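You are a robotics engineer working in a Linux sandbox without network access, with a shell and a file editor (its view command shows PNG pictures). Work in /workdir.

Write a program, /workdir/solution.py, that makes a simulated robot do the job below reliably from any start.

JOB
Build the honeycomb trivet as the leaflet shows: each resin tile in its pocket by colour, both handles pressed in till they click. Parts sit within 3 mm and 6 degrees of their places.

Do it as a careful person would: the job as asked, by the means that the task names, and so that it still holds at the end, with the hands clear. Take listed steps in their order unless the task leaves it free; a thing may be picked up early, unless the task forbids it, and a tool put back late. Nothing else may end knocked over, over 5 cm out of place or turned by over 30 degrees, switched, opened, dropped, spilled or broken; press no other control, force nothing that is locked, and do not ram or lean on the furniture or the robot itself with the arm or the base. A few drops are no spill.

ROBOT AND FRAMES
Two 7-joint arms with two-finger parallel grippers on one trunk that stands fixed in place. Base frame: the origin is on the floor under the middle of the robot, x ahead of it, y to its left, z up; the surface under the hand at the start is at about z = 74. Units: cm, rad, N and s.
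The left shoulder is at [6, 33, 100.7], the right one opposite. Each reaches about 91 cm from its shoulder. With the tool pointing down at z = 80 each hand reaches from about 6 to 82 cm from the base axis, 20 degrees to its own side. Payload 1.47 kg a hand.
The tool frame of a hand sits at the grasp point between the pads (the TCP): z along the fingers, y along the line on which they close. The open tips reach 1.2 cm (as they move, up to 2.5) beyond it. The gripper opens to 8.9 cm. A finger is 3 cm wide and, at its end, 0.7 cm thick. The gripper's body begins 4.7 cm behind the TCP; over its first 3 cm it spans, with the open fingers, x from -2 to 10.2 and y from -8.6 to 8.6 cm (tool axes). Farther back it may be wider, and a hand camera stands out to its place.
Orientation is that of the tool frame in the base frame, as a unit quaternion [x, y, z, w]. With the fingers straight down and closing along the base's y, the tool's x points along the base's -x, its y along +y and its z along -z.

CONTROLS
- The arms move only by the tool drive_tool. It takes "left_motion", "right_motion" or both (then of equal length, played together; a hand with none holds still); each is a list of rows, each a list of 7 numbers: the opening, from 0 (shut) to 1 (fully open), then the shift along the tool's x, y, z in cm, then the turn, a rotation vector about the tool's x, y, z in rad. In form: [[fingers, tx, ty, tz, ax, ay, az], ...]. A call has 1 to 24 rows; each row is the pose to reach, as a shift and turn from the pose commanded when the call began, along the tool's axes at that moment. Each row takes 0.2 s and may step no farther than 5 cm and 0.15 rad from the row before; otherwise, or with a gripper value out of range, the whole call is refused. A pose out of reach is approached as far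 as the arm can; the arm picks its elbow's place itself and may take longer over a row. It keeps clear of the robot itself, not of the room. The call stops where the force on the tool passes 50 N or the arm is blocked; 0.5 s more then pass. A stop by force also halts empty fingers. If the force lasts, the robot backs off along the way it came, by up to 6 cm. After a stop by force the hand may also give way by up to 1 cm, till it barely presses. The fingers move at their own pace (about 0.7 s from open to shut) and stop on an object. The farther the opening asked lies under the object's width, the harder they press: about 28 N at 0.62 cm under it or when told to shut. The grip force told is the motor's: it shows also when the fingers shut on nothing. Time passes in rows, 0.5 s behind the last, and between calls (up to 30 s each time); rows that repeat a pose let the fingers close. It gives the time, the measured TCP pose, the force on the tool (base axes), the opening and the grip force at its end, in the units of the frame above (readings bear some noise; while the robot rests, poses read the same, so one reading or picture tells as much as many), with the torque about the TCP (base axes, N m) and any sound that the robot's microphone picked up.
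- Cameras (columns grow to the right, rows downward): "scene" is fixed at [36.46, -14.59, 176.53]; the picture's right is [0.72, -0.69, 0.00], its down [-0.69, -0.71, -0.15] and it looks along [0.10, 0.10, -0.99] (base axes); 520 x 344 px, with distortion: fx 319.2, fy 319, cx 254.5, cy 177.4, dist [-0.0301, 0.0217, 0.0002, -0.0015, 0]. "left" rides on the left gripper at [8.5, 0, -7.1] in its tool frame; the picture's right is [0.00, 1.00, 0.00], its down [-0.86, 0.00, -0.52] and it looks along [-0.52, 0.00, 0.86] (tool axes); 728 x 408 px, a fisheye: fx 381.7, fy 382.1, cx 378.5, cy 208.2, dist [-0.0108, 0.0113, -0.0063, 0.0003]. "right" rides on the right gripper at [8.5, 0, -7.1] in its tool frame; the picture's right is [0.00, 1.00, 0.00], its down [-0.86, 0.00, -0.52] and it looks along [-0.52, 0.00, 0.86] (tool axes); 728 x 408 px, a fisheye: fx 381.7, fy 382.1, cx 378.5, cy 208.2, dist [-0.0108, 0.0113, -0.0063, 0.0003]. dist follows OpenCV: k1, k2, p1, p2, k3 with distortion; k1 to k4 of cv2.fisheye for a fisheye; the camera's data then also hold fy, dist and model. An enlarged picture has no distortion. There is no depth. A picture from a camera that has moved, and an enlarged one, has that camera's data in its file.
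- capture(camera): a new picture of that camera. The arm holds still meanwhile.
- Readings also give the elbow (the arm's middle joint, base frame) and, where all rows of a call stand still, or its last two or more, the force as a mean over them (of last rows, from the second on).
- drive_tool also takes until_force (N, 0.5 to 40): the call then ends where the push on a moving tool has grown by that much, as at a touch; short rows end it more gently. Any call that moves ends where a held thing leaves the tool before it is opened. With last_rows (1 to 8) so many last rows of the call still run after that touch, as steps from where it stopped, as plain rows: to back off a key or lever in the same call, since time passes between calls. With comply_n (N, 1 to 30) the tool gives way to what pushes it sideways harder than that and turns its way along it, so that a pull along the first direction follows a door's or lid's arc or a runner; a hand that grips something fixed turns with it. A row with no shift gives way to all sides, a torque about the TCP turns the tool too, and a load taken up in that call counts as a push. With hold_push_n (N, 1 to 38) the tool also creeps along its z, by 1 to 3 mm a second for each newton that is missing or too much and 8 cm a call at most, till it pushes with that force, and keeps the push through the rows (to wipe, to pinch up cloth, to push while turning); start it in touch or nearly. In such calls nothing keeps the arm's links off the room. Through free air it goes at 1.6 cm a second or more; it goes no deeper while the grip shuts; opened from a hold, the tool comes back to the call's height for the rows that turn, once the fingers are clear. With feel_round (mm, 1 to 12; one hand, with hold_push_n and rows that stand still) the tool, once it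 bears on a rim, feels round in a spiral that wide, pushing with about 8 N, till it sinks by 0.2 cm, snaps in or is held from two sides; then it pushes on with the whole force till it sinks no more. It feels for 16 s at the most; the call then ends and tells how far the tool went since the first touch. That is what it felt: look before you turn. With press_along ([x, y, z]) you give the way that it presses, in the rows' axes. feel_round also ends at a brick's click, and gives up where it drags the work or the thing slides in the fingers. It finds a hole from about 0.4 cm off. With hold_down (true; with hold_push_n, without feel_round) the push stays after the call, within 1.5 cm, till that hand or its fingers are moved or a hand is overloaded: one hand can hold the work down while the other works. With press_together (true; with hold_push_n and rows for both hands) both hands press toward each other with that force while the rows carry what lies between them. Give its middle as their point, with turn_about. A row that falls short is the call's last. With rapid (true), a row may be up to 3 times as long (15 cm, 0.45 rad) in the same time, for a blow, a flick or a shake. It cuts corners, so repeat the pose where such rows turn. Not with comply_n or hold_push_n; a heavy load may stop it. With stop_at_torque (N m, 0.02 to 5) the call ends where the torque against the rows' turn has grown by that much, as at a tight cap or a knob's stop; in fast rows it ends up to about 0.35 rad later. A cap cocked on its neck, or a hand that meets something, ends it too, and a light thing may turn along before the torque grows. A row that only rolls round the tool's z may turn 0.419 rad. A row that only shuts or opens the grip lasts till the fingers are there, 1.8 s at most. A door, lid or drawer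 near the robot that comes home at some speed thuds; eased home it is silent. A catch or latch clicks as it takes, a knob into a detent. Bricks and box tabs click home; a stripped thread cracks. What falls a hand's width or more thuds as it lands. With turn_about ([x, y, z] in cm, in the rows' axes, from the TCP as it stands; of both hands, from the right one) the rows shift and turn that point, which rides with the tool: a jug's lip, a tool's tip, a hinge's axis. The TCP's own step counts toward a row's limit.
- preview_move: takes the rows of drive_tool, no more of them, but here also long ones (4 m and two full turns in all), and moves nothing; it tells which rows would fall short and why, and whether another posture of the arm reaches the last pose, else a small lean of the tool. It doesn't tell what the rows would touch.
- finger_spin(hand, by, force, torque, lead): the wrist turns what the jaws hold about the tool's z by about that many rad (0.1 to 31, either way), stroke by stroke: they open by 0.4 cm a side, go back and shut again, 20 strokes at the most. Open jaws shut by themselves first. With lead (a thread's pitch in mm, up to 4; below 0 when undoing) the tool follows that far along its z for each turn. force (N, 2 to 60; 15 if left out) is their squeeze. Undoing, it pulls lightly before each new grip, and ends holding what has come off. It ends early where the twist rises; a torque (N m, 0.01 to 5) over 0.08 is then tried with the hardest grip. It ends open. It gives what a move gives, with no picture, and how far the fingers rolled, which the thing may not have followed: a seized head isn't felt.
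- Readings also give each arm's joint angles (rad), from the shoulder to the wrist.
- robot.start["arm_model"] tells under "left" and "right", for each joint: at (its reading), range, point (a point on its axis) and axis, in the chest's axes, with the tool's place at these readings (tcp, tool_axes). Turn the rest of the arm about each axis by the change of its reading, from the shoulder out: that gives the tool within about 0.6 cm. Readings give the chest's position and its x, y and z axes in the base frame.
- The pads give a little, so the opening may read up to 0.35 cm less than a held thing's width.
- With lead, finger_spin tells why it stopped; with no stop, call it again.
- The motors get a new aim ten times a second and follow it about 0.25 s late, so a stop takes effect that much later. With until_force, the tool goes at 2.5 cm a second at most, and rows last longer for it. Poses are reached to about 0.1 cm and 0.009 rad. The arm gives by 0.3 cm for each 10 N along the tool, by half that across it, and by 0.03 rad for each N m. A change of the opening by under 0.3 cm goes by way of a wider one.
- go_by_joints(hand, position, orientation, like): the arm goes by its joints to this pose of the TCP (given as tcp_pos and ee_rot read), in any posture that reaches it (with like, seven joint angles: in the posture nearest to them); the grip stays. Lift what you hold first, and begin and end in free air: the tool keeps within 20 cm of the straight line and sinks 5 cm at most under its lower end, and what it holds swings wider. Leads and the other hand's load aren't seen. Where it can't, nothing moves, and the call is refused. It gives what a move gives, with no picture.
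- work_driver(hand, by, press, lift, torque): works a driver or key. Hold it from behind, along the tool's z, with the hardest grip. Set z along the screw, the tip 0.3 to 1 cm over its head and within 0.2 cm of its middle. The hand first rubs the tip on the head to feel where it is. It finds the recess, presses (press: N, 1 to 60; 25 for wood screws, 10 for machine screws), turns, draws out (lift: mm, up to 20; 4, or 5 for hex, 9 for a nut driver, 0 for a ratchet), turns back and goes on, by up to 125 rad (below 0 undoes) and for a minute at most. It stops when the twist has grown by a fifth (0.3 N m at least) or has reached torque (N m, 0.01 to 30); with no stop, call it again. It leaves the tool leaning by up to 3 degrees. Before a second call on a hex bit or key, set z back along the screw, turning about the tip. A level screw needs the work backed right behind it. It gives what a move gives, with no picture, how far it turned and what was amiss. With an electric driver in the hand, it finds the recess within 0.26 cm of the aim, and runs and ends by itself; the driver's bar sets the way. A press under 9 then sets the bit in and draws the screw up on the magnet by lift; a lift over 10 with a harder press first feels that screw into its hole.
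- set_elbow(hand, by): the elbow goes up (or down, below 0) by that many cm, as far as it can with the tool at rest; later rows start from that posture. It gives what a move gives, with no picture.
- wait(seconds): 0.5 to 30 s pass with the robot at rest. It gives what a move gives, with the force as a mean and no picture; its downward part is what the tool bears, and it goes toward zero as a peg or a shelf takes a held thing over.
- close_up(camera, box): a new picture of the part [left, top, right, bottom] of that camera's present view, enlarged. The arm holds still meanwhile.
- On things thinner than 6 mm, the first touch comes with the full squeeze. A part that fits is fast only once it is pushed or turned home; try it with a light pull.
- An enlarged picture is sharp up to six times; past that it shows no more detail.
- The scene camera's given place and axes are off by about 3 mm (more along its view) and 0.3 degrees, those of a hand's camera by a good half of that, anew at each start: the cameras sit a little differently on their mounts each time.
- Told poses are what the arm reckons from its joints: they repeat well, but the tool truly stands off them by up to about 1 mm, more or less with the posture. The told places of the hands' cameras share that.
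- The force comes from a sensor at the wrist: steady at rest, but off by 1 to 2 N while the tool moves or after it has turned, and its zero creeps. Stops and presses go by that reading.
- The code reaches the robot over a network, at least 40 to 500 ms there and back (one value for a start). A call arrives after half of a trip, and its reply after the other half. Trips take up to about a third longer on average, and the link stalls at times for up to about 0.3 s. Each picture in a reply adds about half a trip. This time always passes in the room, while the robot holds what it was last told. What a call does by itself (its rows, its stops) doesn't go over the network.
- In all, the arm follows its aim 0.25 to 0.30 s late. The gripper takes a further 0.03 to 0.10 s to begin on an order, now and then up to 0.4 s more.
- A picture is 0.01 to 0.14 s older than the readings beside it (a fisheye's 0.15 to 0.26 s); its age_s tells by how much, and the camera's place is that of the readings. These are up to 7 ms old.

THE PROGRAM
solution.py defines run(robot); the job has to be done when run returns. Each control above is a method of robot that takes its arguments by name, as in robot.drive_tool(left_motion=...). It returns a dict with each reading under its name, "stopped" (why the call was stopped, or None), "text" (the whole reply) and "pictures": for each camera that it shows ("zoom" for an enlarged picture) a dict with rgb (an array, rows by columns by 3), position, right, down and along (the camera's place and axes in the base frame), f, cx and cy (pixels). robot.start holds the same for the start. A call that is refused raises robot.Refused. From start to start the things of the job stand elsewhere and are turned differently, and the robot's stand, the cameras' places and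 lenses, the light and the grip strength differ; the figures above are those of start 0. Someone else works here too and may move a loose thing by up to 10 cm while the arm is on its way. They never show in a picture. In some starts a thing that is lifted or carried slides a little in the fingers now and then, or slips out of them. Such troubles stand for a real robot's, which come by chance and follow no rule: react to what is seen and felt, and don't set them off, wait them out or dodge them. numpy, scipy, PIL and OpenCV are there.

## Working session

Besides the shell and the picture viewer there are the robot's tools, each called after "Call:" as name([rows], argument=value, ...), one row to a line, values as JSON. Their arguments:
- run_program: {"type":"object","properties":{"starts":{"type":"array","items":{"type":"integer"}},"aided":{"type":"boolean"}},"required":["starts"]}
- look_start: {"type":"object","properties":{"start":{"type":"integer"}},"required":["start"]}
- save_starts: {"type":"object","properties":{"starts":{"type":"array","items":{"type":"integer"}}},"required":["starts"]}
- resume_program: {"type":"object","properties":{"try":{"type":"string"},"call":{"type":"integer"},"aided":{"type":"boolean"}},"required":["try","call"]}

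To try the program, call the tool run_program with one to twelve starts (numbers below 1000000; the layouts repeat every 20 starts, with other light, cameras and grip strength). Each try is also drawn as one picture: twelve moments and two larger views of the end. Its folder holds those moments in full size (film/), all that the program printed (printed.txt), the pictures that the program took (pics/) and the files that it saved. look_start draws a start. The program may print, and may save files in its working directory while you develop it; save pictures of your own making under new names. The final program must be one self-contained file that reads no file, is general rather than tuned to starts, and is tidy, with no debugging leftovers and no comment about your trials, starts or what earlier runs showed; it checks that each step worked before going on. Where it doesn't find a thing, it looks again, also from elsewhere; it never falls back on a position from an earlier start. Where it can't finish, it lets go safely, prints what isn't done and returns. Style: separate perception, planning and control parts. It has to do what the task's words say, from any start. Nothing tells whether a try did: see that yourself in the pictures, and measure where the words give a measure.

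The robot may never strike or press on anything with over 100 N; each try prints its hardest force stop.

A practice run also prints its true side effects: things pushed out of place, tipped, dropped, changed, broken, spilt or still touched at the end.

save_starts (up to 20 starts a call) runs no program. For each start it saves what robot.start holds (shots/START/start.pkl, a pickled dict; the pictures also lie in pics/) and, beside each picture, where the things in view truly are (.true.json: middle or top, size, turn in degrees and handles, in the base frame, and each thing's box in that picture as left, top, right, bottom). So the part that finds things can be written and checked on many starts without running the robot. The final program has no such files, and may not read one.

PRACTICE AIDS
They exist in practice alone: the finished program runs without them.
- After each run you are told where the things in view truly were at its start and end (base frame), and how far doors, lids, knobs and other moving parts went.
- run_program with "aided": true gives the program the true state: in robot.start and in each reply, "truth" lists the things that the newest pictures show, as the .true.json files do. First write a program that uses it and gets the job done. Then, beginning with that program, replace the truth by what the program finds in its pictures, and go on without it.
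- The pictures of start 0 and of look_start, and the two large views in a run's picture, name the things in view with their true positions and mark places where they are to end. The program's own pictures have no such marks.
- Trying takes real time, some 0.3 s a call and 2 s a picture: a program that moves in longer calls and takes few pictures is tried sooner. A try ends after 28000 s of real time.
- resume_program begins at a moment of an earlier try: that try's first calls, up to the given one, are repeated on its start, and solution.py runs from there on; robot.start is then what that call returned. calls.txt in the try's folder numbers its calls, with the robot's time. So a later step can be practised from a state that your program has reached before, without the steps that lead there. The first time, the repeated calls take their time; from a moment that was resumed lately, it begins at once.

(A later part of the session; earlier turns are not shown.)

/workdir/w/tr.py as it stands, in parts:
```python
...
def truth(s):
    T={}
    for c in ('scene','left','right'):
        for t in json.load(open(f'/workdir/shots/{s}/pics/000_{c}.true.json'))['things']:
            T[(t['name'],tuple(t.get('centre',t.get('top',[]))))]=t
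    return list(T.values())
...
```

```bash
cd /workdir && cat src/c_view.py src/d_find.py
```

```text
# =============================================================================
# Perception
# =============================================================================

EDGE_BINS = 12


class View:
    """One picture, its camera, and the parts of it that the robot's own hand hides."""

    def __init__(self, picture, hand=(), correction=np.eye(4)):
        self.rgb = np.asarray(picture["rgb"], np.uint8)
        self.size = np.array(self.rgb.shape[1::-1])
        axes = np.array([picture["right"], picture["down"], picture["along"]], float).T
        self.told = pose(picture["position"], Rotation.from_matrix(axes).as_matrix())
        self.frame = self.told @ correction
        self.focal = np.array([picture["f"], picture.get("fy", picture["f"])], float)
        self.centre = np.array([picture["cx"], picture["cy"]], float)
        self.fisheye = picture["dist"] if picture.get("model") == "fisheye" else None
        self.hidden = self.silhouette(hand, 0.3)

    def project(self, points):
        local = (np.asarray(points, float) - self.frame[:3, 3]) @ self.frame[:3, :3]
        return project(local, self.focal, self.centre, self.fisheye)

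    def scale(self, point):
        """Pixels per cm round a point."""
        ray = point - self.frame[:3, 3]
        depth = ray @ self.frame[:3, 2] if self.fisheye is None else np.linalg.norm(ray)
        return self.focal[0] / max(depth, 3.0)

    def silhouette(self, pieces, margin):
        """Mask of convex pieces, grown by a margin in cm."""
        mask = np.zeros(self.rgb.shape[:2], np.uint8)
        for piece in pieces:
            hull = cv2.convexHull(np.clip(self.project(piece), -2e4, 2e4).round().astype(np.int32))
            width = int(np.clip(2 * margin * self.scale(piece.mean(0)), 1, 200))
            cv2.fillConvexPoly(mask, hull, 1)
            cv2.polylines(mask, [hull], True, 1, width)
        return mask > 0

    def covered(self, pieces, margin=0.2):
        """This view with further things standing in the way."""
        other = copy.copy(self)
        other.hidden = self.hidden | self.silhouette(pieces, margin)
        return other

    def shows(self, pixels, border=4):
        inside = ((pixels > border) & (pixels < self.size - 1 - border)).all(-1)
        index = np.clip(pixels, 0, self.size - 1).round().astype(int)
        return inside & ~self.hidden[index[..., 1], index[..., 0]]

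    @cached_property
    def tones(self):
        """Logarithmic colours, in which contrast doesn't depend on the light."""
        return np.log(cv2.GaussianBlur(self.rgb.astype(np.float32), (0, 0), 1.0) + 20)

    @cached_property
    def features(self):
        """Red and blue against green, and brightness against the picture's own."""
        logs = np.log(cv2.GaussianBlur(self.rgb.astype(np.float32), (0, 0), 1.0) + 4)
        light = logs.max(2)
        return np.dstack([logs[..., 0] - logs[..., 1], logs[..., 2] - logs[..., 1],
                          light - np.percentile(light[::4, ::4], 70)]).astype(np.float32)

    @cached_property
    def edge_distances(self):
        """For each direction, the distance in pixels to the nearest edge that faces it."""
        dx, dy = (cv2.Sobel(self.tones, cv2.CV_32F, *order) / 8 for order in ((1, 0), (0, 1)))
        xx, yy, xy = (cv2.GaussianBlur((a * b).sum(2), (0, 0), 1.0)
                      for a, b in ((dx, dx), (dy, dy), (dx, dy)))
        angle = 0.5 * np.arctan2(2 * xy, xx - yy)
        strength = np.sqrt(np.hypot(xx - yy, 2 * xy))
        floor = max(0.014, 2.5 * float(np.median(strength[::4, ::4])))
        edges = cv2.Canny(*((1e4 * strength * part(angle)).astype(np.int16)
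                            for part in (np.cos, np.sin)), 1e4 * floor, 1.8e4 * floor,
                          L2gradient=True) > 0
        edges &= ~self.hidden
        width = math.pi / EDGE_BINS
        return np.array([cv2.distanceTransform(
            (~(edges & (abs(wrap(angle - k * width, math.pi)) < width))).astype(np.uint8),
            cv2.DIST_L2, 3) for k in range(EDGE_BINS)]).clip(0, 255).astype(np.uint8)


def project(local, focal, centre, fisheye=None):
    """Pixels of points given in a camera's frame."""
    flat = local[..., :2] / np.maximum(local[..., 2:], 0.05)
    if fisheye is not None:
        radius = np.linalg.norm(flat, axis=-1, keepdims=True) + 1e-9
        angle = np.arctan(radius)
        flat = flat * angle * np.polyval([*fisheye[::-1], 1.0], angle ** 2) / radius
    return flat * focal + centre


def sample(image, pixels):
    """Interpolated values of a picture at a two-dimensional array of pixels."""
    return cv2.remap(image, pixels.astype(np.float32), None, cv2.INTER_LINEAR,
                     borderMode=cv2.BORDER_REPLICATE)


# ---- Fitting a model's outline to edges --------------------------------------

def outline(model, frame, view):
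    """Visible outline samples: model points, outward normals in the picture, piece numbers."""
    scale = view.scale(frame[:3, 3])
    hulls, found = [], []
    for number, piece in enumerate(model.pieces):
        pixels = view.project(transform(frame, piece))
        order = cv2.convexHull(pixels.astype(np.float32), returnPoints=False)[:, 0]
        corners, points = pixels[order], piece[order]
        sides = np.roll(corners, -1, 0) - corners
        lengths = np.minimum(np.linalg.norm(sides, axis=1), 4000) + 1e-9
        normals = unit(np.c_[sides[:, 1], -sides[:, 0]])
        ends = np.cumsum(lengths)
        along = np.arange(0.5 * model.spacing * scale, ends[-1], model.spacing * scale)
        side = np.searchsorted(ends, along)
        share = 1 - (ends[side] - along) / lengths[side]
        spans = np.roll(points, -1, 0) - points
        found.append((points[side] + spans[side] * share[:, None], normals[side],
                      np.full(len(side), number)))
        hulls.append((normals, (normals * corners).sum(1)))
    points, normals, numbers = (np.concatenate(part) for part in zip(*found))
    pixels = view.project(transform(frame, points))
    keep = view.shows(pixels)
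    if model.merged:
        for number, (outward, offsets) in enumerate(hulls):
            keep &= (numbers == number) | ((pixels @ outward.T - offsets).max(1) > 0.06 * scale)
    return points[keep], normals[keep], numbers[keep]


@dataclass
class Matches:
    """Outline samples of one view and the edge pixels that were found for them."""
    view: View
    points: np.ndarray
    normals: np.ndarray
    edges: np.ndarray
    weights: np.ndarray

    def errors(self, frame):
        return ((self.view.project(transform(frame, self.points)) - self.edges)
                * self.normals).sum(1)


def match_edges(model, frame, view, reach):
    """Looks across the model's outline, up to reach cm, for the likeliest edge."""
    points, normals, numbers = outline(model, frame, view)
    if not len(points):
        return Matches(view, points, normals, np.zeros((0, 2)), np.zeros(0))
    pixels = view.project(transform(frame, points))
    span = max(3, math.ceil(reach * view.scale(frame[:3, 3])))
    offsets = np.arange(-span - 2, span + 3)
    lines = pixels[:, None] + offsets[:, None] * normals[:, None]
    tangents = (normals[:, ::-1] * (1, -1))[:, None]
    profiles = np.mean([sample(view.tones, lines + k * tangents) for k in (-3, -1, 1, 3)], 0)
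    slopes = (profiles[:, 2:] - profiles[:, :-2]) / 2
    strength = np.linalg.norm(slopes, axis=2)
    strength[(numbers < model.recesses)[:, None] & (slopes.sum(2) < 0)] = 0
    before, middle, after = strength[:, :-2], strength[:, 1:-1], strength[:, 2:]
    peaks = (middle >= before) & (middle > after) & view.shows(lines[:, 2:-2], 1)
    merit = peaks * np.sqrt(middle) * np.exp(-0.7 * (offsets[2:-2] / span) ** 2)
    best = np.arange(len(points)), merit.argmax(1)
    fraction = 0.5 * (before - after)[best] / ((before - 2 * middle + after)[best] - 1e-9)
    shift = offsets[2:-2][best[1]] + np.clip(fraction, -0.5, 0.5)
    weights = peaks[best] * np.clip((middle[best] - 0.008) / 0.02, 0, 1)
    return Matches(view, points, normals, pixels + shift[:, None] * normals, weights)


def robust_step(errors, weights, softness, prior, count):
    """One Gauss-Newton step on pixel errors with Cauchy weights and on plain prior errors."""
    steps = np.vstack([np.zeros(count), 1e-4 * np.eye(count)])
    values = np.array([np.r_[errors(step), prior(step)] for step in steps])
    slopes = (values[1:] - values[0]) / 1e-4
    trust = np.ones(values.shape[1])
    trust[:len(weights)] = weights / (1 + (values[0, :len(weights)] / softness) ** 2) / softness ** 2
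    return -np.linalg.solve((slopes * trust) @ slopes.T + 1e-6 * np.eye(count),
                            (slopes * trust) @ values[0])


@dataclass
class Fit:
    frame: np.ndarray
    support: float      # share of the visible outline that lies on edges
    length: float       # of the visible outline


def fit(model, frame, views, spread, reaches=(0.5, 0.35, 0.25, 0.15, 0.1, 0.1)):
    """Refines a pose; spread says how far it may plausibly move along and about its axes."""
    guess = frame
    for reach in reaches:
        matches = [match_edges(model, frame, view, reach) for view in views]
        weights = np.concatenate([m.weights for m in matches])
        scales = np.concatenate([np.full(len(m.weights), m.view.scale(frame[:3, 3]))
                                 for m in matches])
        for _ in range(2):
            frame = nudged(frame, robust_step(
                lambda step: np.concatenate([m.errors(nudged(frame, step)) for m in matches]),
                weights / 4, np.maximum(0.2 * reach * scales, 0.6),
                lambda step: difference(guess, nudged(frame, step)) / spread, 6))
    errors = np.concatenate([m.errors(frame) for m in matches])
    close = weights * (abs(errors) < np.maximum(0.04 * scales, 1.0))
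    return Fit(frame, float(close.sum() / max(len(close), 10)), len(close) * model.spacing)


# ---- Colours -----------------------------------------------------------------

# Shades of each paint: hue and its tolerance in degrees, range of saturation, range of
# brightness. A second shade is the same paint paled by the lamp's glare.
ANY = (-9, 9)
PAINTS = {
    "red": [(-7, 15, (0.5, 9), ANY), (-7, 15, (0.25, 9), (0.15, 9))],
    "orange": [(-55, 13, (0.66, 9), ANY), (-43, 11, (0.36, 9), (0.2, 9))],
    "yellow": [(-83, 11, (0.58, 9), ANY), (-85, 9, (0.35, 9), (0.2, 9))],
    "green": [(-145, 16, (0.58, 9), ANY), (-138, 16, (0.25, 9), (-0.05, 9))],
    "blue": [(130, 20, (0.33, 9), ANY), (120, 25, (0.2, 9), (0.1, 9))],
    "purple": [(62, 20, (0.2, 9), ANY)],
    "black": [(0, 360, (-9, 0.19), (-9, -0.55))],
    "walnut": [(-38, 12, (0.22, 0.55), (-9, -0.08))],
    "wood": [(-66, 17, (0.15, 0.58), (-0.8, 9))],
    "laundry": [(160, 30, (0.14, 9), (-9, -0.25)), (130, 20, (0.25, 9), ANY), (25, 22, (0.15, 9), ANY)],
}


def likeness(features, paint):
    """From 0 to 1, how well pixel features agree with a paint."""
    def within(value, low, high, soft):
        return np.clip(np.minimum(value - low, high - value) / soft + 0.5, 0, 1)

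    red, blue, light = np.moveaxis(features, -1, 0)
    angle, saturation = np.degrees(np.arctan2(blue, red)), np.hypot(red, blue)
    return np.max([within(wrap(angle - hue, 360), -tolerance, tolerance, 5)
                   * within(saturation, *saturations, 0.08) * within(light, *lights, 0.2)
                   for hue, tolerance, saturations, lights in PAINTS[paint]], 0).astype(np.float32)


@dataclass
class Part:
    """A loose part: its model, its paint, and spots on it that show that paint."""
    name: str
    model: Model
    paint: str
    spots: np.ndarray

    @property
    def is_tile(self):
        return self.model is TILE

    def solid(self, frame):
        return [transform(frame, piece) for piece in self.model.pieces]

    def paint_shares(self, frame, views):
        """For each view that shows the part, how much of it has the right colour."""
        shares = []
        for view in views:
            pixels = view.project(transform(frame, self.spots))
            shown = view.shows(pixels)
            if shown.sum() >= 3:
                shares.append(likeness(sample(view.features, pixels[None, shown]), self.paint).mean())
        return shares or [0.0]


TILES = {colour: Part(f"{colour} tile", TILE, colour, np.vstack([ring(1.8, 12), ring(0.8, 4)]))
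         for colour in COLOURS}
WALNUT = Part("handle", HANDLE, "walnut", box(np.linspace(-4.5, 4.5, 13), (0,), (-BAR_HEIGHT / 2,)))


# ---- Rough places from pictures of the whole table ---------------------------

class Grid:
    """A level raster over the table; rows run along x, columns along y."""

    def __init__(self, xs, ys, cell):
        self.origin, self.cell = np.array([xs[0], ys[0]], float), cell
        self.xy = np.stack(np.meshgrid(np.arange(*xs, cell), np.arange(*ys, cell), indexing="ij"), -1)
        self.shape = self.xy.shape[:2]

    def pixels(self, view, z):
        return view.project(np.dstack([self.xy, np.full(self.shape, z)]))

    def cells(self, points):
        index = ((points[..., :2] - self.origin) / self.cell).round().astype(int)
        index = np.clip(index, 0, np.array(self.shape) - 1)
        return index[..., 0], index[..., 1]

    def blend(self, views, images, z):
        """The images laid onto the plane at height z and averaged; steep views count more."""
        total, weight = np.zeros(self.shape), np.zeros(self.shape)
        for view, image in zip(views, images):
            pixels = self.pixels(view, z)
            slant = ((self.xy - view.frame[:2, 3]) ** 2).sum(2) / (view.frame[2, 3] - z) ** 2
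            share = view.shows(pixels) / (1 + slant) ** 2
            total += share * sample(image, pixels)
            weight += share
        return (total / (weight + 0.02)).astype(np.float32)

    def stamp(self, radius, yaw=0.0):
        """Coordinates, in a turned frame, of a square kernel's cells."""
        steps = np.arange(-round(radius / self.cell), round(radius / self.cell) + 1) * self.cell
        x, y = np.meshgrid(steps, steps, indexing="ij")
        return x * math.cos(yaw) + y * math.sin(yaw), y * math.cos(yaw) - x * math.sin(yaw)


TABLE = Grid((20, 96), (-62, 66), 0.25)
BASKET_HEIGHT = 10.0
LEVEL = (1, 1, 0.05, 3e-4, 3e-4, 0.1)     # spread of a pose that lies flat on the table


def mean_over(image, mask):
    return cv2.filter2D(image, -1, (mask / mask.sum()).astype(np.float32),
                        borderType=cv2.BORDER_CONSTANT)


def best_places(layers, count, apart):
    """The best-scoring poses among (score map, z, yaw) layers, with their scores."""
    scores, heights, yaws = (np.full(TABLE.shape, -9.0) for _ in range(3))
    for score, z, yaw in layers:
        better = score > scores
        scores[better], heights[better], yaws[better] = score[better], z, yaw
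    places = []
    for _ in range(count):
        cell = np.unravel_index(scores.argmax(), TABLE.shape)
        places.append((scores[cell], pose((*TABLE.xy[cell], heights[cell]), turn(z=yaws[cell]))))
        scores[np.linalg.norm(TABLE.xy - TABLE.xy[cell], axis=2) < apart] = -9
    return places


def tile_layers(part, views):
    images = [likeness(view.features, part.paint) for view in views]
    radius = np.hypot(*TABLE.stamp(5))
    for z in TABLE_Z + np.array([2.0, 2.9, 4.0, 5.5]):
        seen = TABLE.blend(views, images, z)
        yield mean_over(seen, radius < 2.4) - mean_over(seen, (radius > 3.3) & (radius < 4.5)), z, 0


def handle_layers(part, views):
    images = [likeness(view.features, part.paint) for view in views]
    for z in TABLE_Z + np.array([1.0, 1.9, 3.0, 4.2, 5.3]):
        seen = TABLE.blend(views, images, z)
        for yaw in np.arange(24) * math.pi / 24:
            x, y = TABLE.stamp(7, yaw)
            halves = [mean_over(seen, (abs(x - middle) < 2.4) & (abs(y) < 0.6)) for middle in (-2.4, 2.4)]
            around = (abs(x) < 6.5) & (abs(y) < 2.6) & ((abs(x) > 5.4) | (abs(y) > 1.5))
            yield np.minimum(*halves) - mean_over(seen, around), z + BAR_HEIGHT / 2, yaw


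def spot_part(part, views, base):
    """Rough poses of things with the part's colour and size; likely ones near the base first."""
    layers = tile_layers if part.is_tile else handle_layers
    places = [(score - 0.02 * max(distance(frame, base) - 40, 0), frame)
              for score, frame in best_places(layers(part, views), 8, 4.0)]
    return [frame for score, frame in sorted(places, key=lambda place: -place[0]) if score > 0.25]


def spot_base(views):
    """The base's pose: a wooden slab of its size with dark rims and holes."""
    z = TABLE_Z + BASE_HEIGHT
    wood = TABLE.blend(views, [likeness(view.features, "wood") for view in views], z)
    lines = TABLE.blend(views, [np.minimum(cv2.morphologyEx(
        view.tones[..., 1], cv2.MORPH_BLACKHAT, np.ones((13, 13))), 0.4) for view in views], z)

    def layers():
        for yaw in np.arange(72) * math.pi / 72:
            x, y = TABLE.stamp(16, yaw)
            pocket = np.min([np.max([abs((x - px) * math.cos(a) + (y - py) * math.sin(a))
                                     for a in (0, SIXTH, -SIXTH)], 0)
                             for px, py in POCKETS.values()], 0)
            hole = np.hypot(abs(x) - HOLE_X, abs(y) - LEG_X)
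            face = ((abs(x) < BASE_HALF[0] - 0.3) & (abs(y) < BASE_HALF[1] - 0.3)
                    & (pocket > 3) & (hole > 0.9))
            marks = mean_over(lines, abs(pocket - 2.35) < 0.2) + mean_over(lines, hole < 0.4)
            yield mean_over(wood, face) + 3 * marks - 6 * mean_over(lines, face), z, yaw

    fits = [fit(BASE, frame, views, LEVEL, (0.6, 0.5, 0.3, 0.3))
            for _, frame in best_places(layers(), 3, 3.0)]
    return max(fits, key=lambda found: found.support).frame


def basket_points(views):
    """Points over the laundry basket at its rim's height; it is too plain for stereo."""
    seen = TABLE.blend(views, [likeness(view.features, "laundry") for view in views], TABLE_Z)
    radius = np.hypot(*TABLE.stamp(4))
    area = cv2.morphologyEx((seen > 0.7).astype(np.uint8), cv2.MORPH_CLOSE,
                            (radius < 1.0).astype(np.uint8))
    area = cv2.morphologyEx(ndimage.binary_fill_holes(area).astype(np.uint8), cv2.MORPH_OPEN,
                            (radius < 3.5).astype(np.uint8))
    for contour in cv2.findContours(area, cv2.RETR_EXTERNAL, cv2.CHAIN_APPROX_SIMPLE)[0]:
        cv2.fillConvexPoly(area, cv2.convexHull(contour), 1)
    return np.c_[TABLE.xy[area > 0], np.full((area > 0).sum(), TABLE_Z + BASKET_HEIGHT)]


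def tall_things(views):
    """Points on what stands higher than the parts do: edges on which the views agree."""
    grid = Grid((24, 100), (-66, 70), 0.4)
    images = []
    for view in views:
        detail = cv2.GaussianBlur(view.tones, (0, 0), 1.5) - cv2.GaussianBlur(view.tones, (0, 0), 6)
        power = cv2.GaussianBlur((detail ** 2).sum(2), (0, 0), 6)
        images.append(detail / np.sqrt(power + 0.03 ** 2)[..., None])
    views = [copy.copy(view) for view in views]
    for view in views:
        view.hidden = ndimage.maximum_filter(view.hidden, 21)
    heights = TABLE_Z + np.r_[np.arange(0, 12, 0.4), np.arange(12, 20, 0.3)]
    scores = []
    for z in heights:
        total, power, count = np.zeros((*grid.shape, 3)), np.zeros(grid.shape), np.zeros(grid.shape)
        for view, image in zip(views, images):
            pixels = grid.pixels(view, z)
            shown = view.shows(pixels) & (np.linalg.norm(grid.xy - view.frame[:2, 3], axis=2) < 48)
            seen = sample(image, pixels) * shown[..., None]
            total, power, count = total + seen, power + (seen ** 2).sum(2), count + shown
        shared = ((total ** 2).sum(2) - power) / np.maximum(count - 1, 2.5)
        scores.append(cv2.GaussianBlur(shared, (0, 0), 1.5)
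                      / cv2.GaussianBlur(power + 0.1 * count + 0.1, (0, 0), 1.5))
    best = np.argmax(scores, 0)
    tall = (np.max(scores, 0) > 0.58) & (heights[best] > TABLE_Z + 5.8)
    labels, _ = ndimage.label(tall)
    tall &= np.bincount(labels.ravel())[labels] >= 25
    return np.c_[grid.xy[tall], heights[best][tall]]


# ---- Exact poses from close pictures -----------------------------------------

def seed_poses(part, rough):
    """The ways in which a part may rest near a rough pose."""
    place = rough[:3, 3]
    if part.is_tile:
        leans = [np.eye(3)] + [turn(*axis) for axis in ring(0.28, 6)]
        return [pose(place + UP * dz, lean @ turn(z=yaw)) for dz in (-0.8, 0, 0.8)
                for lean in leans for yaw in np.arange(6) * SIXTH / 6]
    middle = transform(rough, (0, 0, -BAR_HEIGHT / 2))
    return [pose(middle + UP * dz, turn(z=heading(rough) + yaw) @ turn(y=pitch) @ turn(x=roll))
            @ pose((0, 0, BAR_HEIGHT / 2))
            for dz in (-0.7, 0, 0.7) for yaw in (-0.1, 0, 0.1) for pitch in (-0.14, 0, 0.14)
            for roll in np.arange(4) * math.pi / 2]


def slide_seed(part, seed, views, paints, radius):
    """Slides a pose over the table to where edges and colour fit best: (score, pose)."""
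    steps = np.arange(-radius, radius + 0.01, 0.2)
    shifts = box(steps, steps, (0,))
    on_edges, on_paint, count = np.zeros(len(shifts)), np.zeros(len(shifts)), 0
    for view, paint in zip(views, paints):
        points, normals, _ = (values[::2] for values in outline(part.model, seed, view))
        moves = view.project(seed[:3, 3] + shifts) - view.project(seed[:3, 3])
        pixels = view.project(transform(seed, np.vstack([points, part.spots]))) + moves[:, None]
        columns, rows = np.moveaxis(np.clip(pixels + 0.5, 0, view.size - 1).astype(int), -1, 0)
        bins = (np.arctan2(normals[:, 1], normals[:, 0]) * EDGE_BINS / math.pi).round().astype(int)
        n = len(points)
        gaps = view.edge_distances[bins % EDGE_BINS, rows[:, :n], columns[:, :n]]
        on_edges += np.maximum(1 - gaps / (0.4 * view.scale(seed[:3, 3])), 0).sum(1)
        on_paint += paint[rows[:, n:], columns[:, n:]].mean(1) / len(views)
        count += n
    scores = on_edges / max(count, 20) + 0.5 * on_paint
    return scores.max(), shifted(seed, shifts[scores.argmax()])


def convincing(part, found, views):
    return (found.support > 0.55 and found.length > 12
            and max(part.paint_shares(found.frame, views)) > 0.45)


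def locate_part(part, rough, views, radius=2.0):
    """The part's exact pose near a rough one, or None if it isn't there."""
    paints = [likeness(view.features, part.paint) for view in views]
    seeds = sorted((slide_seed(part, seed, views, paints, radius) for seed in seed_poses(part, rough)),
                   key=lambda seed: -seed[0])
    spread = (1, 1, 1, 0.3, 0.3, 0.3)
    best = max((fit(part.model, frame, views, spread) for _, frame in seeds[:10]),
               key=lambda found: found.support)
    best = fit(part.model, best.frame, views, spread, (0.2, 0.15, 0.1))
    return best if convincing(part, best, views) else None


def calibrate(views, base):
    """From pictures of the base: how the camera really sits on its mount, and the base's pose."""
    free = (1, 1, 1, 0.05, 0.05, 0.1)
    fits = [fit(BASE, fit(BASE, base, [view], LEVEL).frame, [view], free, (0.15, 0.1, 0.08))
            for view in views]
    if min(found.support for found in fits) < 0.5:
        return None
    seen = [inverse(view.frame) @ found.frame for view, found in zip(views, fits)]
    level = pose((*base[:2, 3], TABLE_Z + BASE_HEIGHT), turn(z=heading(base)))
    noise = (0.03, 0.03, 0.04, 0.002, 0.002, 0.001)
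    spread = (0.2, 0.2, 0.25, 0.004, 0.004, 0.004, 9, 9, 0.03, 1e-4, 1e-4, 9)

    def errors(step):
        return np.concatenate([difference(nudged(level, step[6:]), nudged(view.told, step[:6]) @ it)
                               / noise for view, it in zip(views, seen)] + [step / spread])

    result = least_squares(errors, np.zeros(12), x_scale=spread)
    if abs(result.fun).max() > 8:
        return None
    return nudged(np.eye(4), result.x[:6]), nudged(level, result.x[6:])
```

```bash
cd /workdir && cat w/collect.py w/dev.py w/ld.py w/tr.py w/t1.py w/t2.py w/t3.py w/mont.py
```

```text
import pickle
class View:
    def __init__(s, d):
        s.frame = pose(d['position'], np.array([d['right'], d['down'], d['along']]).T); s.d=d
    def project(s, P):
        d=s.d; q = transform(inverse(s.frame),P); xy=q[:2]/q[2]; r=np.linalg.norm(xy)+1e-9
        return xy*math.atan(r)/r*d['f']+[d['cx'],d['cy']]
class Arm:
    def __init__(s, robot, side):
        s.robot, s.side = robot, side; s.sign = 1 if side=='left' else -1
        s.shoulder=np.array([6,33*s.sign,100.7]); s.grip=1.0; s.read(robot.start)
        s.view=View(robot.start['pictures'][side]); s.mount=inverse(s.pose)@s.view.frame
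    def read(s, r):
        s.pose=pose(r[s.side+'_tcp_pos'],Rotation.from_quat(r[s.side+'_ee_rot']).as_matrix()); s.q=r[s.side+'_joint angles']; s.opening=r[s.side+'_opening']
    def az(s,p): return math.atan2(p[1]-s.shoulder[1],p[0]-s.shoulder[0])
    def stretch(s,T):
        z=T[:3,2]; w=T[:3,3]-24.7*z-s.shoulder; a=w@z
        return math.hypot(a,np.linalg.norm(w-a*z)-7.6)
    def go(s,T,hold=2):
        for _ in range(6):
            s0,y0=swing_and_yaw(s.pose[:3,:3]); s1,y1=swing_and_yaw(T[:3,:3])
            e=s.az(s.pose[:3,3])+s.sign*(math.pi+s.q[6]); y0=e+wrap(y0-e)
            e=s.az(T[:3,3])+s.sign*math.pi; y1=e+wrap(y1-e)
            n=max(1,math.ceil(max(distance(s.pose,T)/4.5,(abs(y1-y0)+np.linalg.norm(s1-s0))/.14)))
            rows=[[s.grip,*difference(s.pose,pose(s.pose[:3,3]*(1-t)+T[:3,3]*t,turn(*(s0*(1-t)+s1*t))@tool_rotation(y0*(1-t)+y1*t))).tolist()] for t in np.arange(1,n+1)[:20]/n]
            r=s.robot.drive_tool(**{s.side+'_motion':rows+rows[-1:]*(hold if n<=20 else 0)}); s.read(r)
            if n<=20 or r['stopped']: break
        e=difference(T,s.pose)
        if r['stopped'] or abs(e[:3]).max()>.3 or abs(e[3:]).max()>.02: print('MISS',s.side,T[:3,3].round(1),e.round(2),r['stopped'],s.q,s.stretch(T))
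    def zoom(s,P,rad):
        s.view.frame=s.pose@s.mount; u=s.view.project(P); h=min(203,s.view.d['f']*rad/np.linalg.norm(P-s.view.frame[:3,3]))
        u=np.clip(u,h,np.array([728,408])-h)
        return s.robot.close_up(camera=s.side,box=[int(v) for v in (*(u-h),*(u+h))])
    def look(s,P,dist,theta,side,yaw,lean=0):
        while True:
            R=tool_rotation(yaw,lean); ray=unit(np.array([-math.sin(theta),math.tan(side),math.cos(theta)]))
            T=pose(P-R@(ray*dist+s.mount[:3,3]),R)
            if s.stretch(T)<62.5: return T
            lean-=.04*np.sign(math.cos(yaw-s.az(P)))
def run(robot):
    A=[Arm(robot,'left'),Arm(robot,'right')]; log=[]; things={}
    def rec(tag,a,r):
        p=list(r['pictures'].values())[0]; log.append(dict(tag=tag,side=a.side,pic=p,tool=a.pose.copy(),opening=a.opening,truth=r['truth']))
        for t in r['truth']: things[(t['name'],t['centre'][1]>5 if 'handle' in t['name'] else 0)]=t
    park=lambda a: a.go(pose([36,a.sign*42,108],tool_rotation(a.sign*.9)),0)
    for a in A:
        park(a); T=pose([36,a.sign*42,108],tool_rotation(a.sign*.9))
        r=robot.go_by_joints(hand=a.side,position=T[:3,3].tolist(),orientation=Rotation.from_matrix(T[:3,:3]).as_quat().tolist(),like=[-.3,-.5,0,2.1,0,1.5,-2.5]); q=a.q; a.read(r); print(q,a.q)
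    for a in A:
        a.grip=.05
        for x,y,z,yaw,lean in ((38,30,110,.25,.15),(53,38,108,.4,.1),(67,27,104,.25,.05),(61,9,105,0,.05),(50,20,108,.1,.1),(40,7,110,0,.15)):
            a.go(pose([x,y*a.sign,z],tool_rotation(yaw*a.sign,lean))); rec('survey',a,robot.capture(camera=a.side))
        a.grip=1
        P=np.array(things[('trivet base',0)]['centre'])+[0,0,1.3]
        for dy,d in ((.5,33),(1.7,24),(2.6,30)):
            T=a.look(P,d,.4,0,a.az(P)+a.sign*dy) if dy!=1.7 else a.look(P,d,.4,-.25*a.sign,a.az(P)+a.sign*1.2)
            a.go(T); rec('base',a,a.zoom(P,16))
        for (n,k),t in list(things.items()):
            if ('resin' in n or 'walnut' in n) and (t['centre'][1]>5)==(a.sign>0):
                P=np.array(t['centre'])
                for sd in (-.35,.35):
                    a.go(a.look(P,26,.38,sd,a.az(P)+a.sign*.45)); rec(n,a,a.zoom(P,7 if 'resin' in n else 9))
        park(a)
    for l in log: l['pic']=dict(l['pic'],rgb=cv2.imencode('.png',l['pic']['rgb'])[1])
    pickle.dump(log,open('log.pkl','wb'))
import glob,sys,time
exec(''.join(open(f).read() for f in sorted(glob.glob('/workdir/src/[a-z]_*.py'))))
from ld import load
from tr import truth,start
from mont import mont
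np.set_printoptions(precision=3,suppress=True,linewidth=170)
def view_of(l): return View(l['pic'],[transform(l['tool'],b) for b in finger_boxes(l['opening'])+body_boxes(l['opening'])[:4]])
def start_views(s):
    d=start(s); return [view_of(dict(pic=d['pictures'][k],opening=8.87,tool=pose(d[k+'_tcp_pos'],Rotation.from_quat(d[k+'_ee_rot']).as_matrix()))) for k in ('left','right')]
def draw(view,model,frame,col=(0,255,0),im=None):
    im=view.rgb[:,:,::-1].copy() if im is None else im
    for p in view.project(transform(frame,outline(model,frame,view)[0])): cv2.circle(im,tuple(int(v*8) for v in p),16,col,-1,cv2.LINE_AA,3)
    return im
OLD=[22,26,27,31,33,37];NEW=[43,45,52,53,54]
import pickle,cv2,glob,numpy as np
def load(s):
    f=sorted(glob.glob(f'/workdir/runs/*_start{s}/log.pkl'))[0] if isinstance(s,int) else s
    log=pickle.load(open(f,'rb'))
    for l in log: l['pic']['rgb']=cv2.imdecode(l['pic']['rgb'],1)
    return log
import json,pickle
def truth(s):
    T={}
    for c in ('scene','left','right'):
        for t in json.load(open(f'/workdir/shots/{s}/pics/000_{c}.true.json'))['things']:
            T[(t['name'],tuple(t.get('centre',t.get('top',[]))))]=t
    return list(T.values())
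def start(s): return pickle.load(open(f'/workdir/shots/{s}/start.pkl','rb'))
from dev import *
ims=[]
for s in NEW:
    log=load(s); V=[view_of(l) for l in log if l['tag']=='survey']; T=truth(s%20)
    t0=time.time(); b=spot_base(V); tb=[t for t in T if 'trivet base' in t['name']][0]
    print(s,'base',b[:3,3]-tb['centre'],wrap(math.degrees(math.atan2(b[1,0],b[0,0]))-tb['yaw'],180),round(time.time()-t0,1))
    out=[]
    for p in list(TILES.values())+[WALNUT]:
        t0=time.time(); pl=best_places((tile_layers if p.is_tile else handle_layers)(p,V),2 if p.is_tile else 4,4)
        ts=[t for t in T if t['name'].startswith(p.paint) and ('resin' in t['name'] or 'walnut' in t['name'])]
        out.append(p.paint+' '+' '.join(f"{sc:.2f}({min(np.linalg.norm(f[:2,3]-t['centre'][:2]) for t in ts):.1f})" for sc,f in pl))
    print('  ',' | '.join(out),round(time.time()-t0,1))
    t0=time.time(); P=tall_things(V); print('   tall',len(P),time.time()-t0)
    im=np.dstack([TABLE.blend(V,[v.rgb[...,k].astype(np.float32) for v in V],76) for k in (2,1,0)]).astype(np.uint8).copy()
    for p,r,c in zip(P,*TABLE.cells(P)): im[r:r+2,c:c+2]=cv2.applyColorMap(np.uint8([[(p[2]-79)*16]]),cv2.COLORMAP_JET)[0,0]
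    ims.append(im[::-1,::-1])
mont(ims,3,'m.png')
from dev import *
ims=[]
for s in map(int,sys.argv[1:]):
    log=load(s); T=truth(s%20); L=[l for l in log if 'resin' in l['tag'] or 'walnut' in l['tag']]; out=[]; rng=np.random.default_rng(s)
    for a,b in zip(L[::2],L[1::2]):
        V=[view_of(a),view_of(b)]; p=TILES.get(a['tag'].split()[0],WALNUT)
        t=[t for t in T if t['name']==a['tag'] and (t['centre'][1]>5)==(a['side']=='left')][0]; c=np.array(t['centre'])
        ro=pose(c+[0,0,1 if p.is_tile else (1.9 if t['tilt']<30 else .7)]+rng.uniform(-.5,.5,3),turn(z=math.radians(t['yaw']+90)+rng.uniform(-.08,.08)))
        if not p.is_tile and t['tilt']>30: ro[:3,:3]=turn(z=math.radians({2:-7,7:18,11:-17,12:-5}[s%20]))
        t0=time.time(); f=locate_part(p,ro,V); dt=time.time()-t0
        if f is None: out.append(p.paint+' NONE'); ims+=[v.rgb[:,:,::-1] for v in V]; continue
        e=transform(f.frame,(0,0,-1 if p.is_tile else -1.9))-c
        out.append(f"{p.paint[:3]} s{f.support:.2f} p{max(p.paint_shares(f.frame,V)):.1f} e{np.linalg.norm(e):.1f} t{math.degrees(tilt(f.frame))-t['tilt']:.0f}")
        if f.support<.7 or (not p.is_tile and t['tilt']>30): ims+=[draw(v,p.model,f.frame) for v in V]
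    print(s,' | '.join(out),round(dt,1))
if ims: mont(ims,4,f'm{sys.argv[1]}.png',380)
from dev import *
ims=[];G=[]
for s in OLD+NEW:
    log=load(s); tb=[t for t in truth(s%20) if 'trivet base' in t['name']][0]
    b=pose(np.add(tb['centre'],(0,0,1.3)),turn(z=math.radians(tb['yaw'])))
    for side in ('left','right'):
        V=[view_of(l) for l in log if l['tag']=='base' and l['side']==side]
        r=calibrate(V,b)
        if r is None: print(s,side,None);continue
        C,B=r
        for v in V: v.frame=v.told@C
        F=[fit(BASE,B,[v],LEVEL,(.2,.1,.08)) for v in V]
        print(s,side[0],difference(np.eye(4),C),(B-b)[:3,3].round(2),[round(f.support,2) for f in F],np.max([abs(f.frame-B)[:3,3] for f in F],0))
    xy=np.stack(np.meshgrid(np.arange(-13,13,.1),np.arange(9,-9,-.1),[0.]),-1)[:,:,0]
    G.append(sample(V[0].rgb,V[0].project(transform(B,xy)))[:,:,::-1])
    if s in NEW:
        V=[view_of(l) for l in log if l['tag']=='survey'];P=basket_points(V)
        print('   basket',P[:,0].min(),P[:,0].max(),P[:,1].max(),[t['centre'] for t in truth(s%20) if 'three' in t['name']])
mont(G,6,'m.png')
import sys,cv2,numpy as np
def mont(ims,cols,out,w=None):
    ims=[cv2.imread(i) if isinstance(i,str) else i for i in ims]
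    if w: ims=[cv2.resize(i,(w,int(i.shape[0]*w/i.shape[1])),interpolation=cv2.INTER_AREA) for i in ims]
    W=max(i.shape[1] for i in ims); rows=[]
    for k in range(0,len(ims),cols):
        g=ims[k:k+cols]; H=max(i.shape[0] for i in g); r=np.zeros((H,W*cols,3),np.uint8)
        for j,i in enumerate(g): r[:i.shape[0],j*W:j*W+i.shape[1]]=i
        rows.append(r)
    cv2.imwrite(out,np.vstack(rows))
if __name__=='__main__':
    mont(sys.argv[3:],int(sys.argv[1]),'/workdir/w/m.png',int(sys.argv[2]))
```

```bash
cd /workdir && sed -i 's/POCKET_PITCH, POCKET_ACROSS, POCKET_DEPTH = .*/POCKET_PITCH, POCKET_ACROSS, POCKET_DEPTH = 5.5, 4.98, 0.7/' src/b_shapes.py && cd w && export OMP_NUM_THREADS=1 && (python t3.py > t3.out 2>&1 & python t2.py 43 45 52 53 54 > t2.out 2>&1; wait; cat t3.out t2.out); python -c "
from tr import *
for t in truth(0): print(t)
"; ls ../runs/005_start52 ../runs/003_start1 ../runs/003_start1/film
```

```text
22 l [ 0.11   0.25   0.277  0.003 -0.     0.001] [-0.04  0.02  0.  ] [0.98, 0.96, 0.96] [0.012 0.011 0.017]
22 r [-0.025  0.31  -0.013  0.002 -0.002  0.002] [-0.01 -0.03 -0.  ] [0.99, 0.98, 0.98] [0.02  0.008 0.015]
26 l [-0.142 -0.059 -0.084 -0.     0.001  0.003] [ 0.05 -0.01 -0.  ] [1.0, 0.98, 1.0] [0.008 0.004 0.031]
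26 r [ 0.112  0.273 -0.138 -0.    -0.001  0.001] [-0.   -0.01 -0.  ] [0.94, 0.92, 0.88] [0.014 0.011 0.006]
27 l [-0.002  0.192  0.235  0.005 -0.    -0.   ] [-0.13 -0.07  0.  ] [1.0, 0.99, 0.98] [0.008 0.022 0.012]
27 r [-0.065 -0.12  -0.02   0.001  0.001 -0.001] [-0.05 -0.13  0.  ] [0.99, 0.96, 0.97] [0.017 0.034 0.032]
31 l [-0.04   0.104  0.138  0.002 -0.     0.003] [-0.08 -0.01  0.  ] [0.97, 0.96, 0.99] [0.019 0.008 0.031]
31 r [ 0.102  0.011  0.164 -0.001 -0.001 -0.   ] [-0.07 -0.03  0.  ] [0.97, 0.97, 0.98] [0.005 0.004 0.005]
33 l [-0.018 -0.023  0.262  0.004  0.002 -0.002] [-0.07  0.12  0.  ] [0.98, 0.97, 0.98] [0.019 0.026 0.02 ]
33 r [ 0.093 -0.102 -0.325 -0.     0.001  0.002] [-0.07 -0.01 -0.  ] [1.0, 0.98, 0.99] [0.019 0.006 0.021]
37 l [-0.065 -0.072  0.261 -0.001  0.001  0.004] [ 0.08 -0.03  0.  ] [0.98, 0.97, 0.97] [0.022 0.01  0.011]
37 r [-0.041  0.025 -0.049 -0.003 -0.002 -0.001] [ 0.07  0.09 -0.  ] [0.97, 0.94, 0.97] [0.005 0.014 0.031]
43 l [-0.001  0.072  0.183  0.001  0.001  0.001] [-0.02 -0.07  0.  ] [0.97, 0.96, 0.96] [0.01  0.028 0.019]
43 r [-0.008 -0.127 -0.176 -0.003  0.002  0.002] [-0.07 -0.08 -0.  ] [0.98, 0.97, 0.97] [0.008 0.006 0.008]
   basket 64.25 93.25 -42.0 [[62.3, -29.5, 74.9]]
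45 l [ 0.036 -0.025  0.227 -0.    -0.002  0.   ] [-0.04  0.04  0.  ] [0.91, 0.93, 0.97] [0.003 0.011 0.005]
45 r [-0.064  0.027 -0.005  0.003  0.001  0.   ] [-0.04  0.07 -0.  ] [0.99, 0.98, 0.99] [0.004 0.009 0.016]
   basket 69.25 95.75 -41.75 [[67.3, -29.5, 74.9]]
52 l [ 0.049  0.004 -0.187  0.003 -0.002 -0.003] [ 0.11 -0.01 -0.  ] [0.96, 0.94, 0.96] [0.009 0.002 0.036]
52 r [-0.044  0.041  0.075  0.    -0.001 -0.001] [ 0.11 -0.01  0.  ] [0.98, 0.97, 0.98] [0.006 0.015 0.043]
   basket 59.25 87.0 -31.75 [[57.3, -19.5, 74.9]]
53 l [-0.017  0.094 -0.417  0.002  0.001 -0.002] [-0.06  0.09 -0.01] [0.98, 0.96, 0.96] [0.018 0.008 0.034]
53 r [ 0.218 -0.047  0.022 -0.002 -0.001 -0.003] [0.11 0.11 0.  ] [0.98, 0.96, 0.94] [0.007 0.005 0.031]
   basket 64.25 94.5 -36.5 [[62.3, -24.5, 74.9]]
54 l [-0.01   0.091 -0.015 -0.001 -0.002  0.   ] [ 0.06 -0.12 -0.  ] [1.0, 0.97, 0.99] [0.011 0.006 0.011]
54 r [ 0.115  0.084 -0.357 -0.002 -0.003 -0.002] [ 0.06 -0.03 -0.01] [0.99, 0.98, 0.99] [0.005 0.002 0.026]
   basket 58.75 87.5 -26.0 [[57.5, -13.9, 74.9]]
43 red s0.84 p1.0 e0.1 t0 | ora s0.83 p1.0 e0.3 t1 | gre s0.89 p1.0 e0.2 t1 | yel s0.97 p1.0 e0.2 t1 | wal s0.72 p1.0 e0.2 t2 | blu s0.94 p1.0 e0.2 t1 | bla s0.84 p1.0 e0.3 t1 | pur s0.96 p1.0 e0.2 t1 | wal s0.74 p1.0 e0.2 t1 1.0
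45 red s0.94 p1.0 e0.3 t1 | ora s0.85 p1.0 e0.3 t1 | gre s0.87 p1.0 e0.2 t1 | yel s0.93 p1.0 e0.3 t1 | wal s0.74 p1.0 e0.7 t3 | blu s0.96 p1.0 e0.2 t0 | bla s0.81 p1.0 e0.2 t1 | pur s0.91 p1.0 e0.1 t0 | wal s0.69 p1.0 e0.2 t0 0.9
52 red s0.85 p1.0 e0.3 t1 | ora s0.79 p1.0 e0.3 t5 | gre s0.93 p1.0 e0.3 t0 | yel s0.71 p1.0 e0.3 t6 | wal s0.75 p0.9 e0.4 t1 | blu s0.99 p1.0 e0.1 t1 | bla s0.96 p1.0 e0.1 t1 | pur s0.98 p1.0 e0.1 t0 | wal s0.76 p1.0 e0.2 t1 0.9
53 red s0.77 p1.0 e0.3 t1 | ora s0.88 p1.0 e0.4 t1 | gre s0.65 p1.0 e0.3 t5 | yel s0.82 p1.0 e0.3 t1 | wal s0.62 p1.0 e0.3 t0 | blu s0.97 p1.0 e0.1 t1 | bla s0.81 p1.0 e0.1 t0 | pur s0.99 p1.0 e0.1 t0 | wal s0.85 p1.0 e0.2 t1 0.9
54 red s0.88 p1.0 e0.1 t0 | ora s0.94 p1.0 e0.0 t-0 | gre s0.95 p1.0 e0.1 t1 | yel s0.95 p1.0 e0.1 t0 | wal s0.86 p1.0 e0.0 t0 | blu s1.00 p1.0 e0.4 t-1 | bla s0.85 p1.0 e0.4 t1 | pur s0.93 p1.0 e0.4 t1 | wal s0.85 p1.0 e0.4 t1 0.9
{'name': 'trivet base', 'centre': [50.5, -5.6, 75.3], 'size': [25.0, 17.5, 2.6], 'yaw': 163.0, 'tilt': 0, 'foot_top_z': [74.0, 76.6], 'box': [394, 29, 627, 284]}
{'name': 'red resin tile', 'centre': [73.1, 9.9, 75.9], 'size': [4.8, 5.5, 2.0], 'yaw': -91.0, 'tilt': 0, 'foot_top_z': [74.9, 76.9], 'box': [567, 296, 593, 326]}
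{'name': 'blue resin tile', 'centre': [61.2, -24.6, 75.9], 'size': [4.8, 5.5, 2.0], 'yaw': 129.0, 'tilt': 0, 'foot_top_z': [74.9, 76.9], 'box': [313, 234, 360, 277]}
{'name': 'orange resin tile', 'centre': [56.6, 22.3, 75.9], 'size': [4.8, 5.5, 2.0], 'yaw': 29.0, 'tilt': 0, 'foot_top_z': [74.9, 76.9], 'box': [658, 201, 693, 241]}
{'name': 'green resin tile', 'centre': [45.2, 13.9, 75.0], 'size': [4.8, 5.5, 2.0], 'yaw': 176.0, 'tilt': 0, 'foot_top_z': [74.0, 76.0], 'box': [634, 114, 676, 162]}
{'name': 'black resin tile', 'centre': [70.8, -11.9, 75.0], 'size': [4.8, 5.5, 2.0], 'yaw': 72.0, 'tilt': 0, 'foot_top_z': [74.0, 76.0], 'box': [415, 288, 456, 324]}
{'name': 'purple resin tile', 'centre': [46.4, -27.0, 75.0], 'size': [4.8, 5.5, 2.0], 'yaw': -98.0, 'tilt': 0, 'foot_top_z': [74.0, 76.0], 'box': [281, 106, 332, 162]}
{'name': 'yellow resin tile', 'centre': [62.3, 13.2, 75.9], 'size': [4.8, 5.5, 2.0], 'yaw': -79.0, 'tilt': 0, 'foot_top_z': [74.9, 76.9], 'box': [597, 237, 635, 277]}
{'name': 'walnut handle', 'centre': [66.8, 22.0, 77.1], 'size': [1.6, 10.0, 3.8], 'yaw': -90.0, 'tilt': 0, 'foot_top_z': [75.2, 79.0], 'box': [635, 253, 675, 315]}
{'name': 'walnut handle', 'centre': [66.8, -34.0, 77.1], 'size': [1.6, 10.0, 3.8], 'yaw': -90.0, 'tilt': 0, 'foot_top_z': [75.2, 79.0], 'box': [250, 262, 279, 330]}
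{'name': 'four-tile board', 'centre': [62.3, 17.5, 74.9], 'size': [16.0, 25.0, 1.8], 'yaw': -90.0, 'tilt': 0, 'foot_top_z': [74.0, 75.8], 'box': [569, 165, 700, 317]}
{'name': 'three-tile board', 'centre': [62.3, -29.5, 74.9], 'size': [16.0, 25.0, 1.8], 'yaw': -90.0, 'tilt': 0, 'foot_top_z': [74.0, 75.8], 'box': [219, 159, 365, 325]}
{'name': 'orange t-shirt', 'centre': [65.3, 38.3, 77.1], 'corners': [[56.3, 36.4, 78.8], [72.9, 28.1, 74.2], [74.5, 43.7, 74.6], [59.1, 47.4, 74.7]], 'top_z': 85.1, 'own_corners': [[62.0, 37.3, 74.7], [64.9, 36.8, 74.1], [71.5, 29.9, 74.1], [62.9, 48.2, 74.2]], 'lies_open': 0.21, 'neck': [70.0, 41.0, 74.2], 'box': [657, 216, 767, 314]}
../runs/003_start1:
calls.txt
film
film.png
log.pkl
pics
printed.txt
solution.py

../runs/003_start1/film:
00_0s.png
01_11s.png
02_19s.png
03_30s.png
04_35s.png
05_47s.png
06_53s.png
07_66s.png
08_71s.png
09_82s.png
10_88s.png
11_95s.png

../runs/005_start52:
calls.txt
film
film.png
log.pkl
pics
printed.txt
solution.py
```

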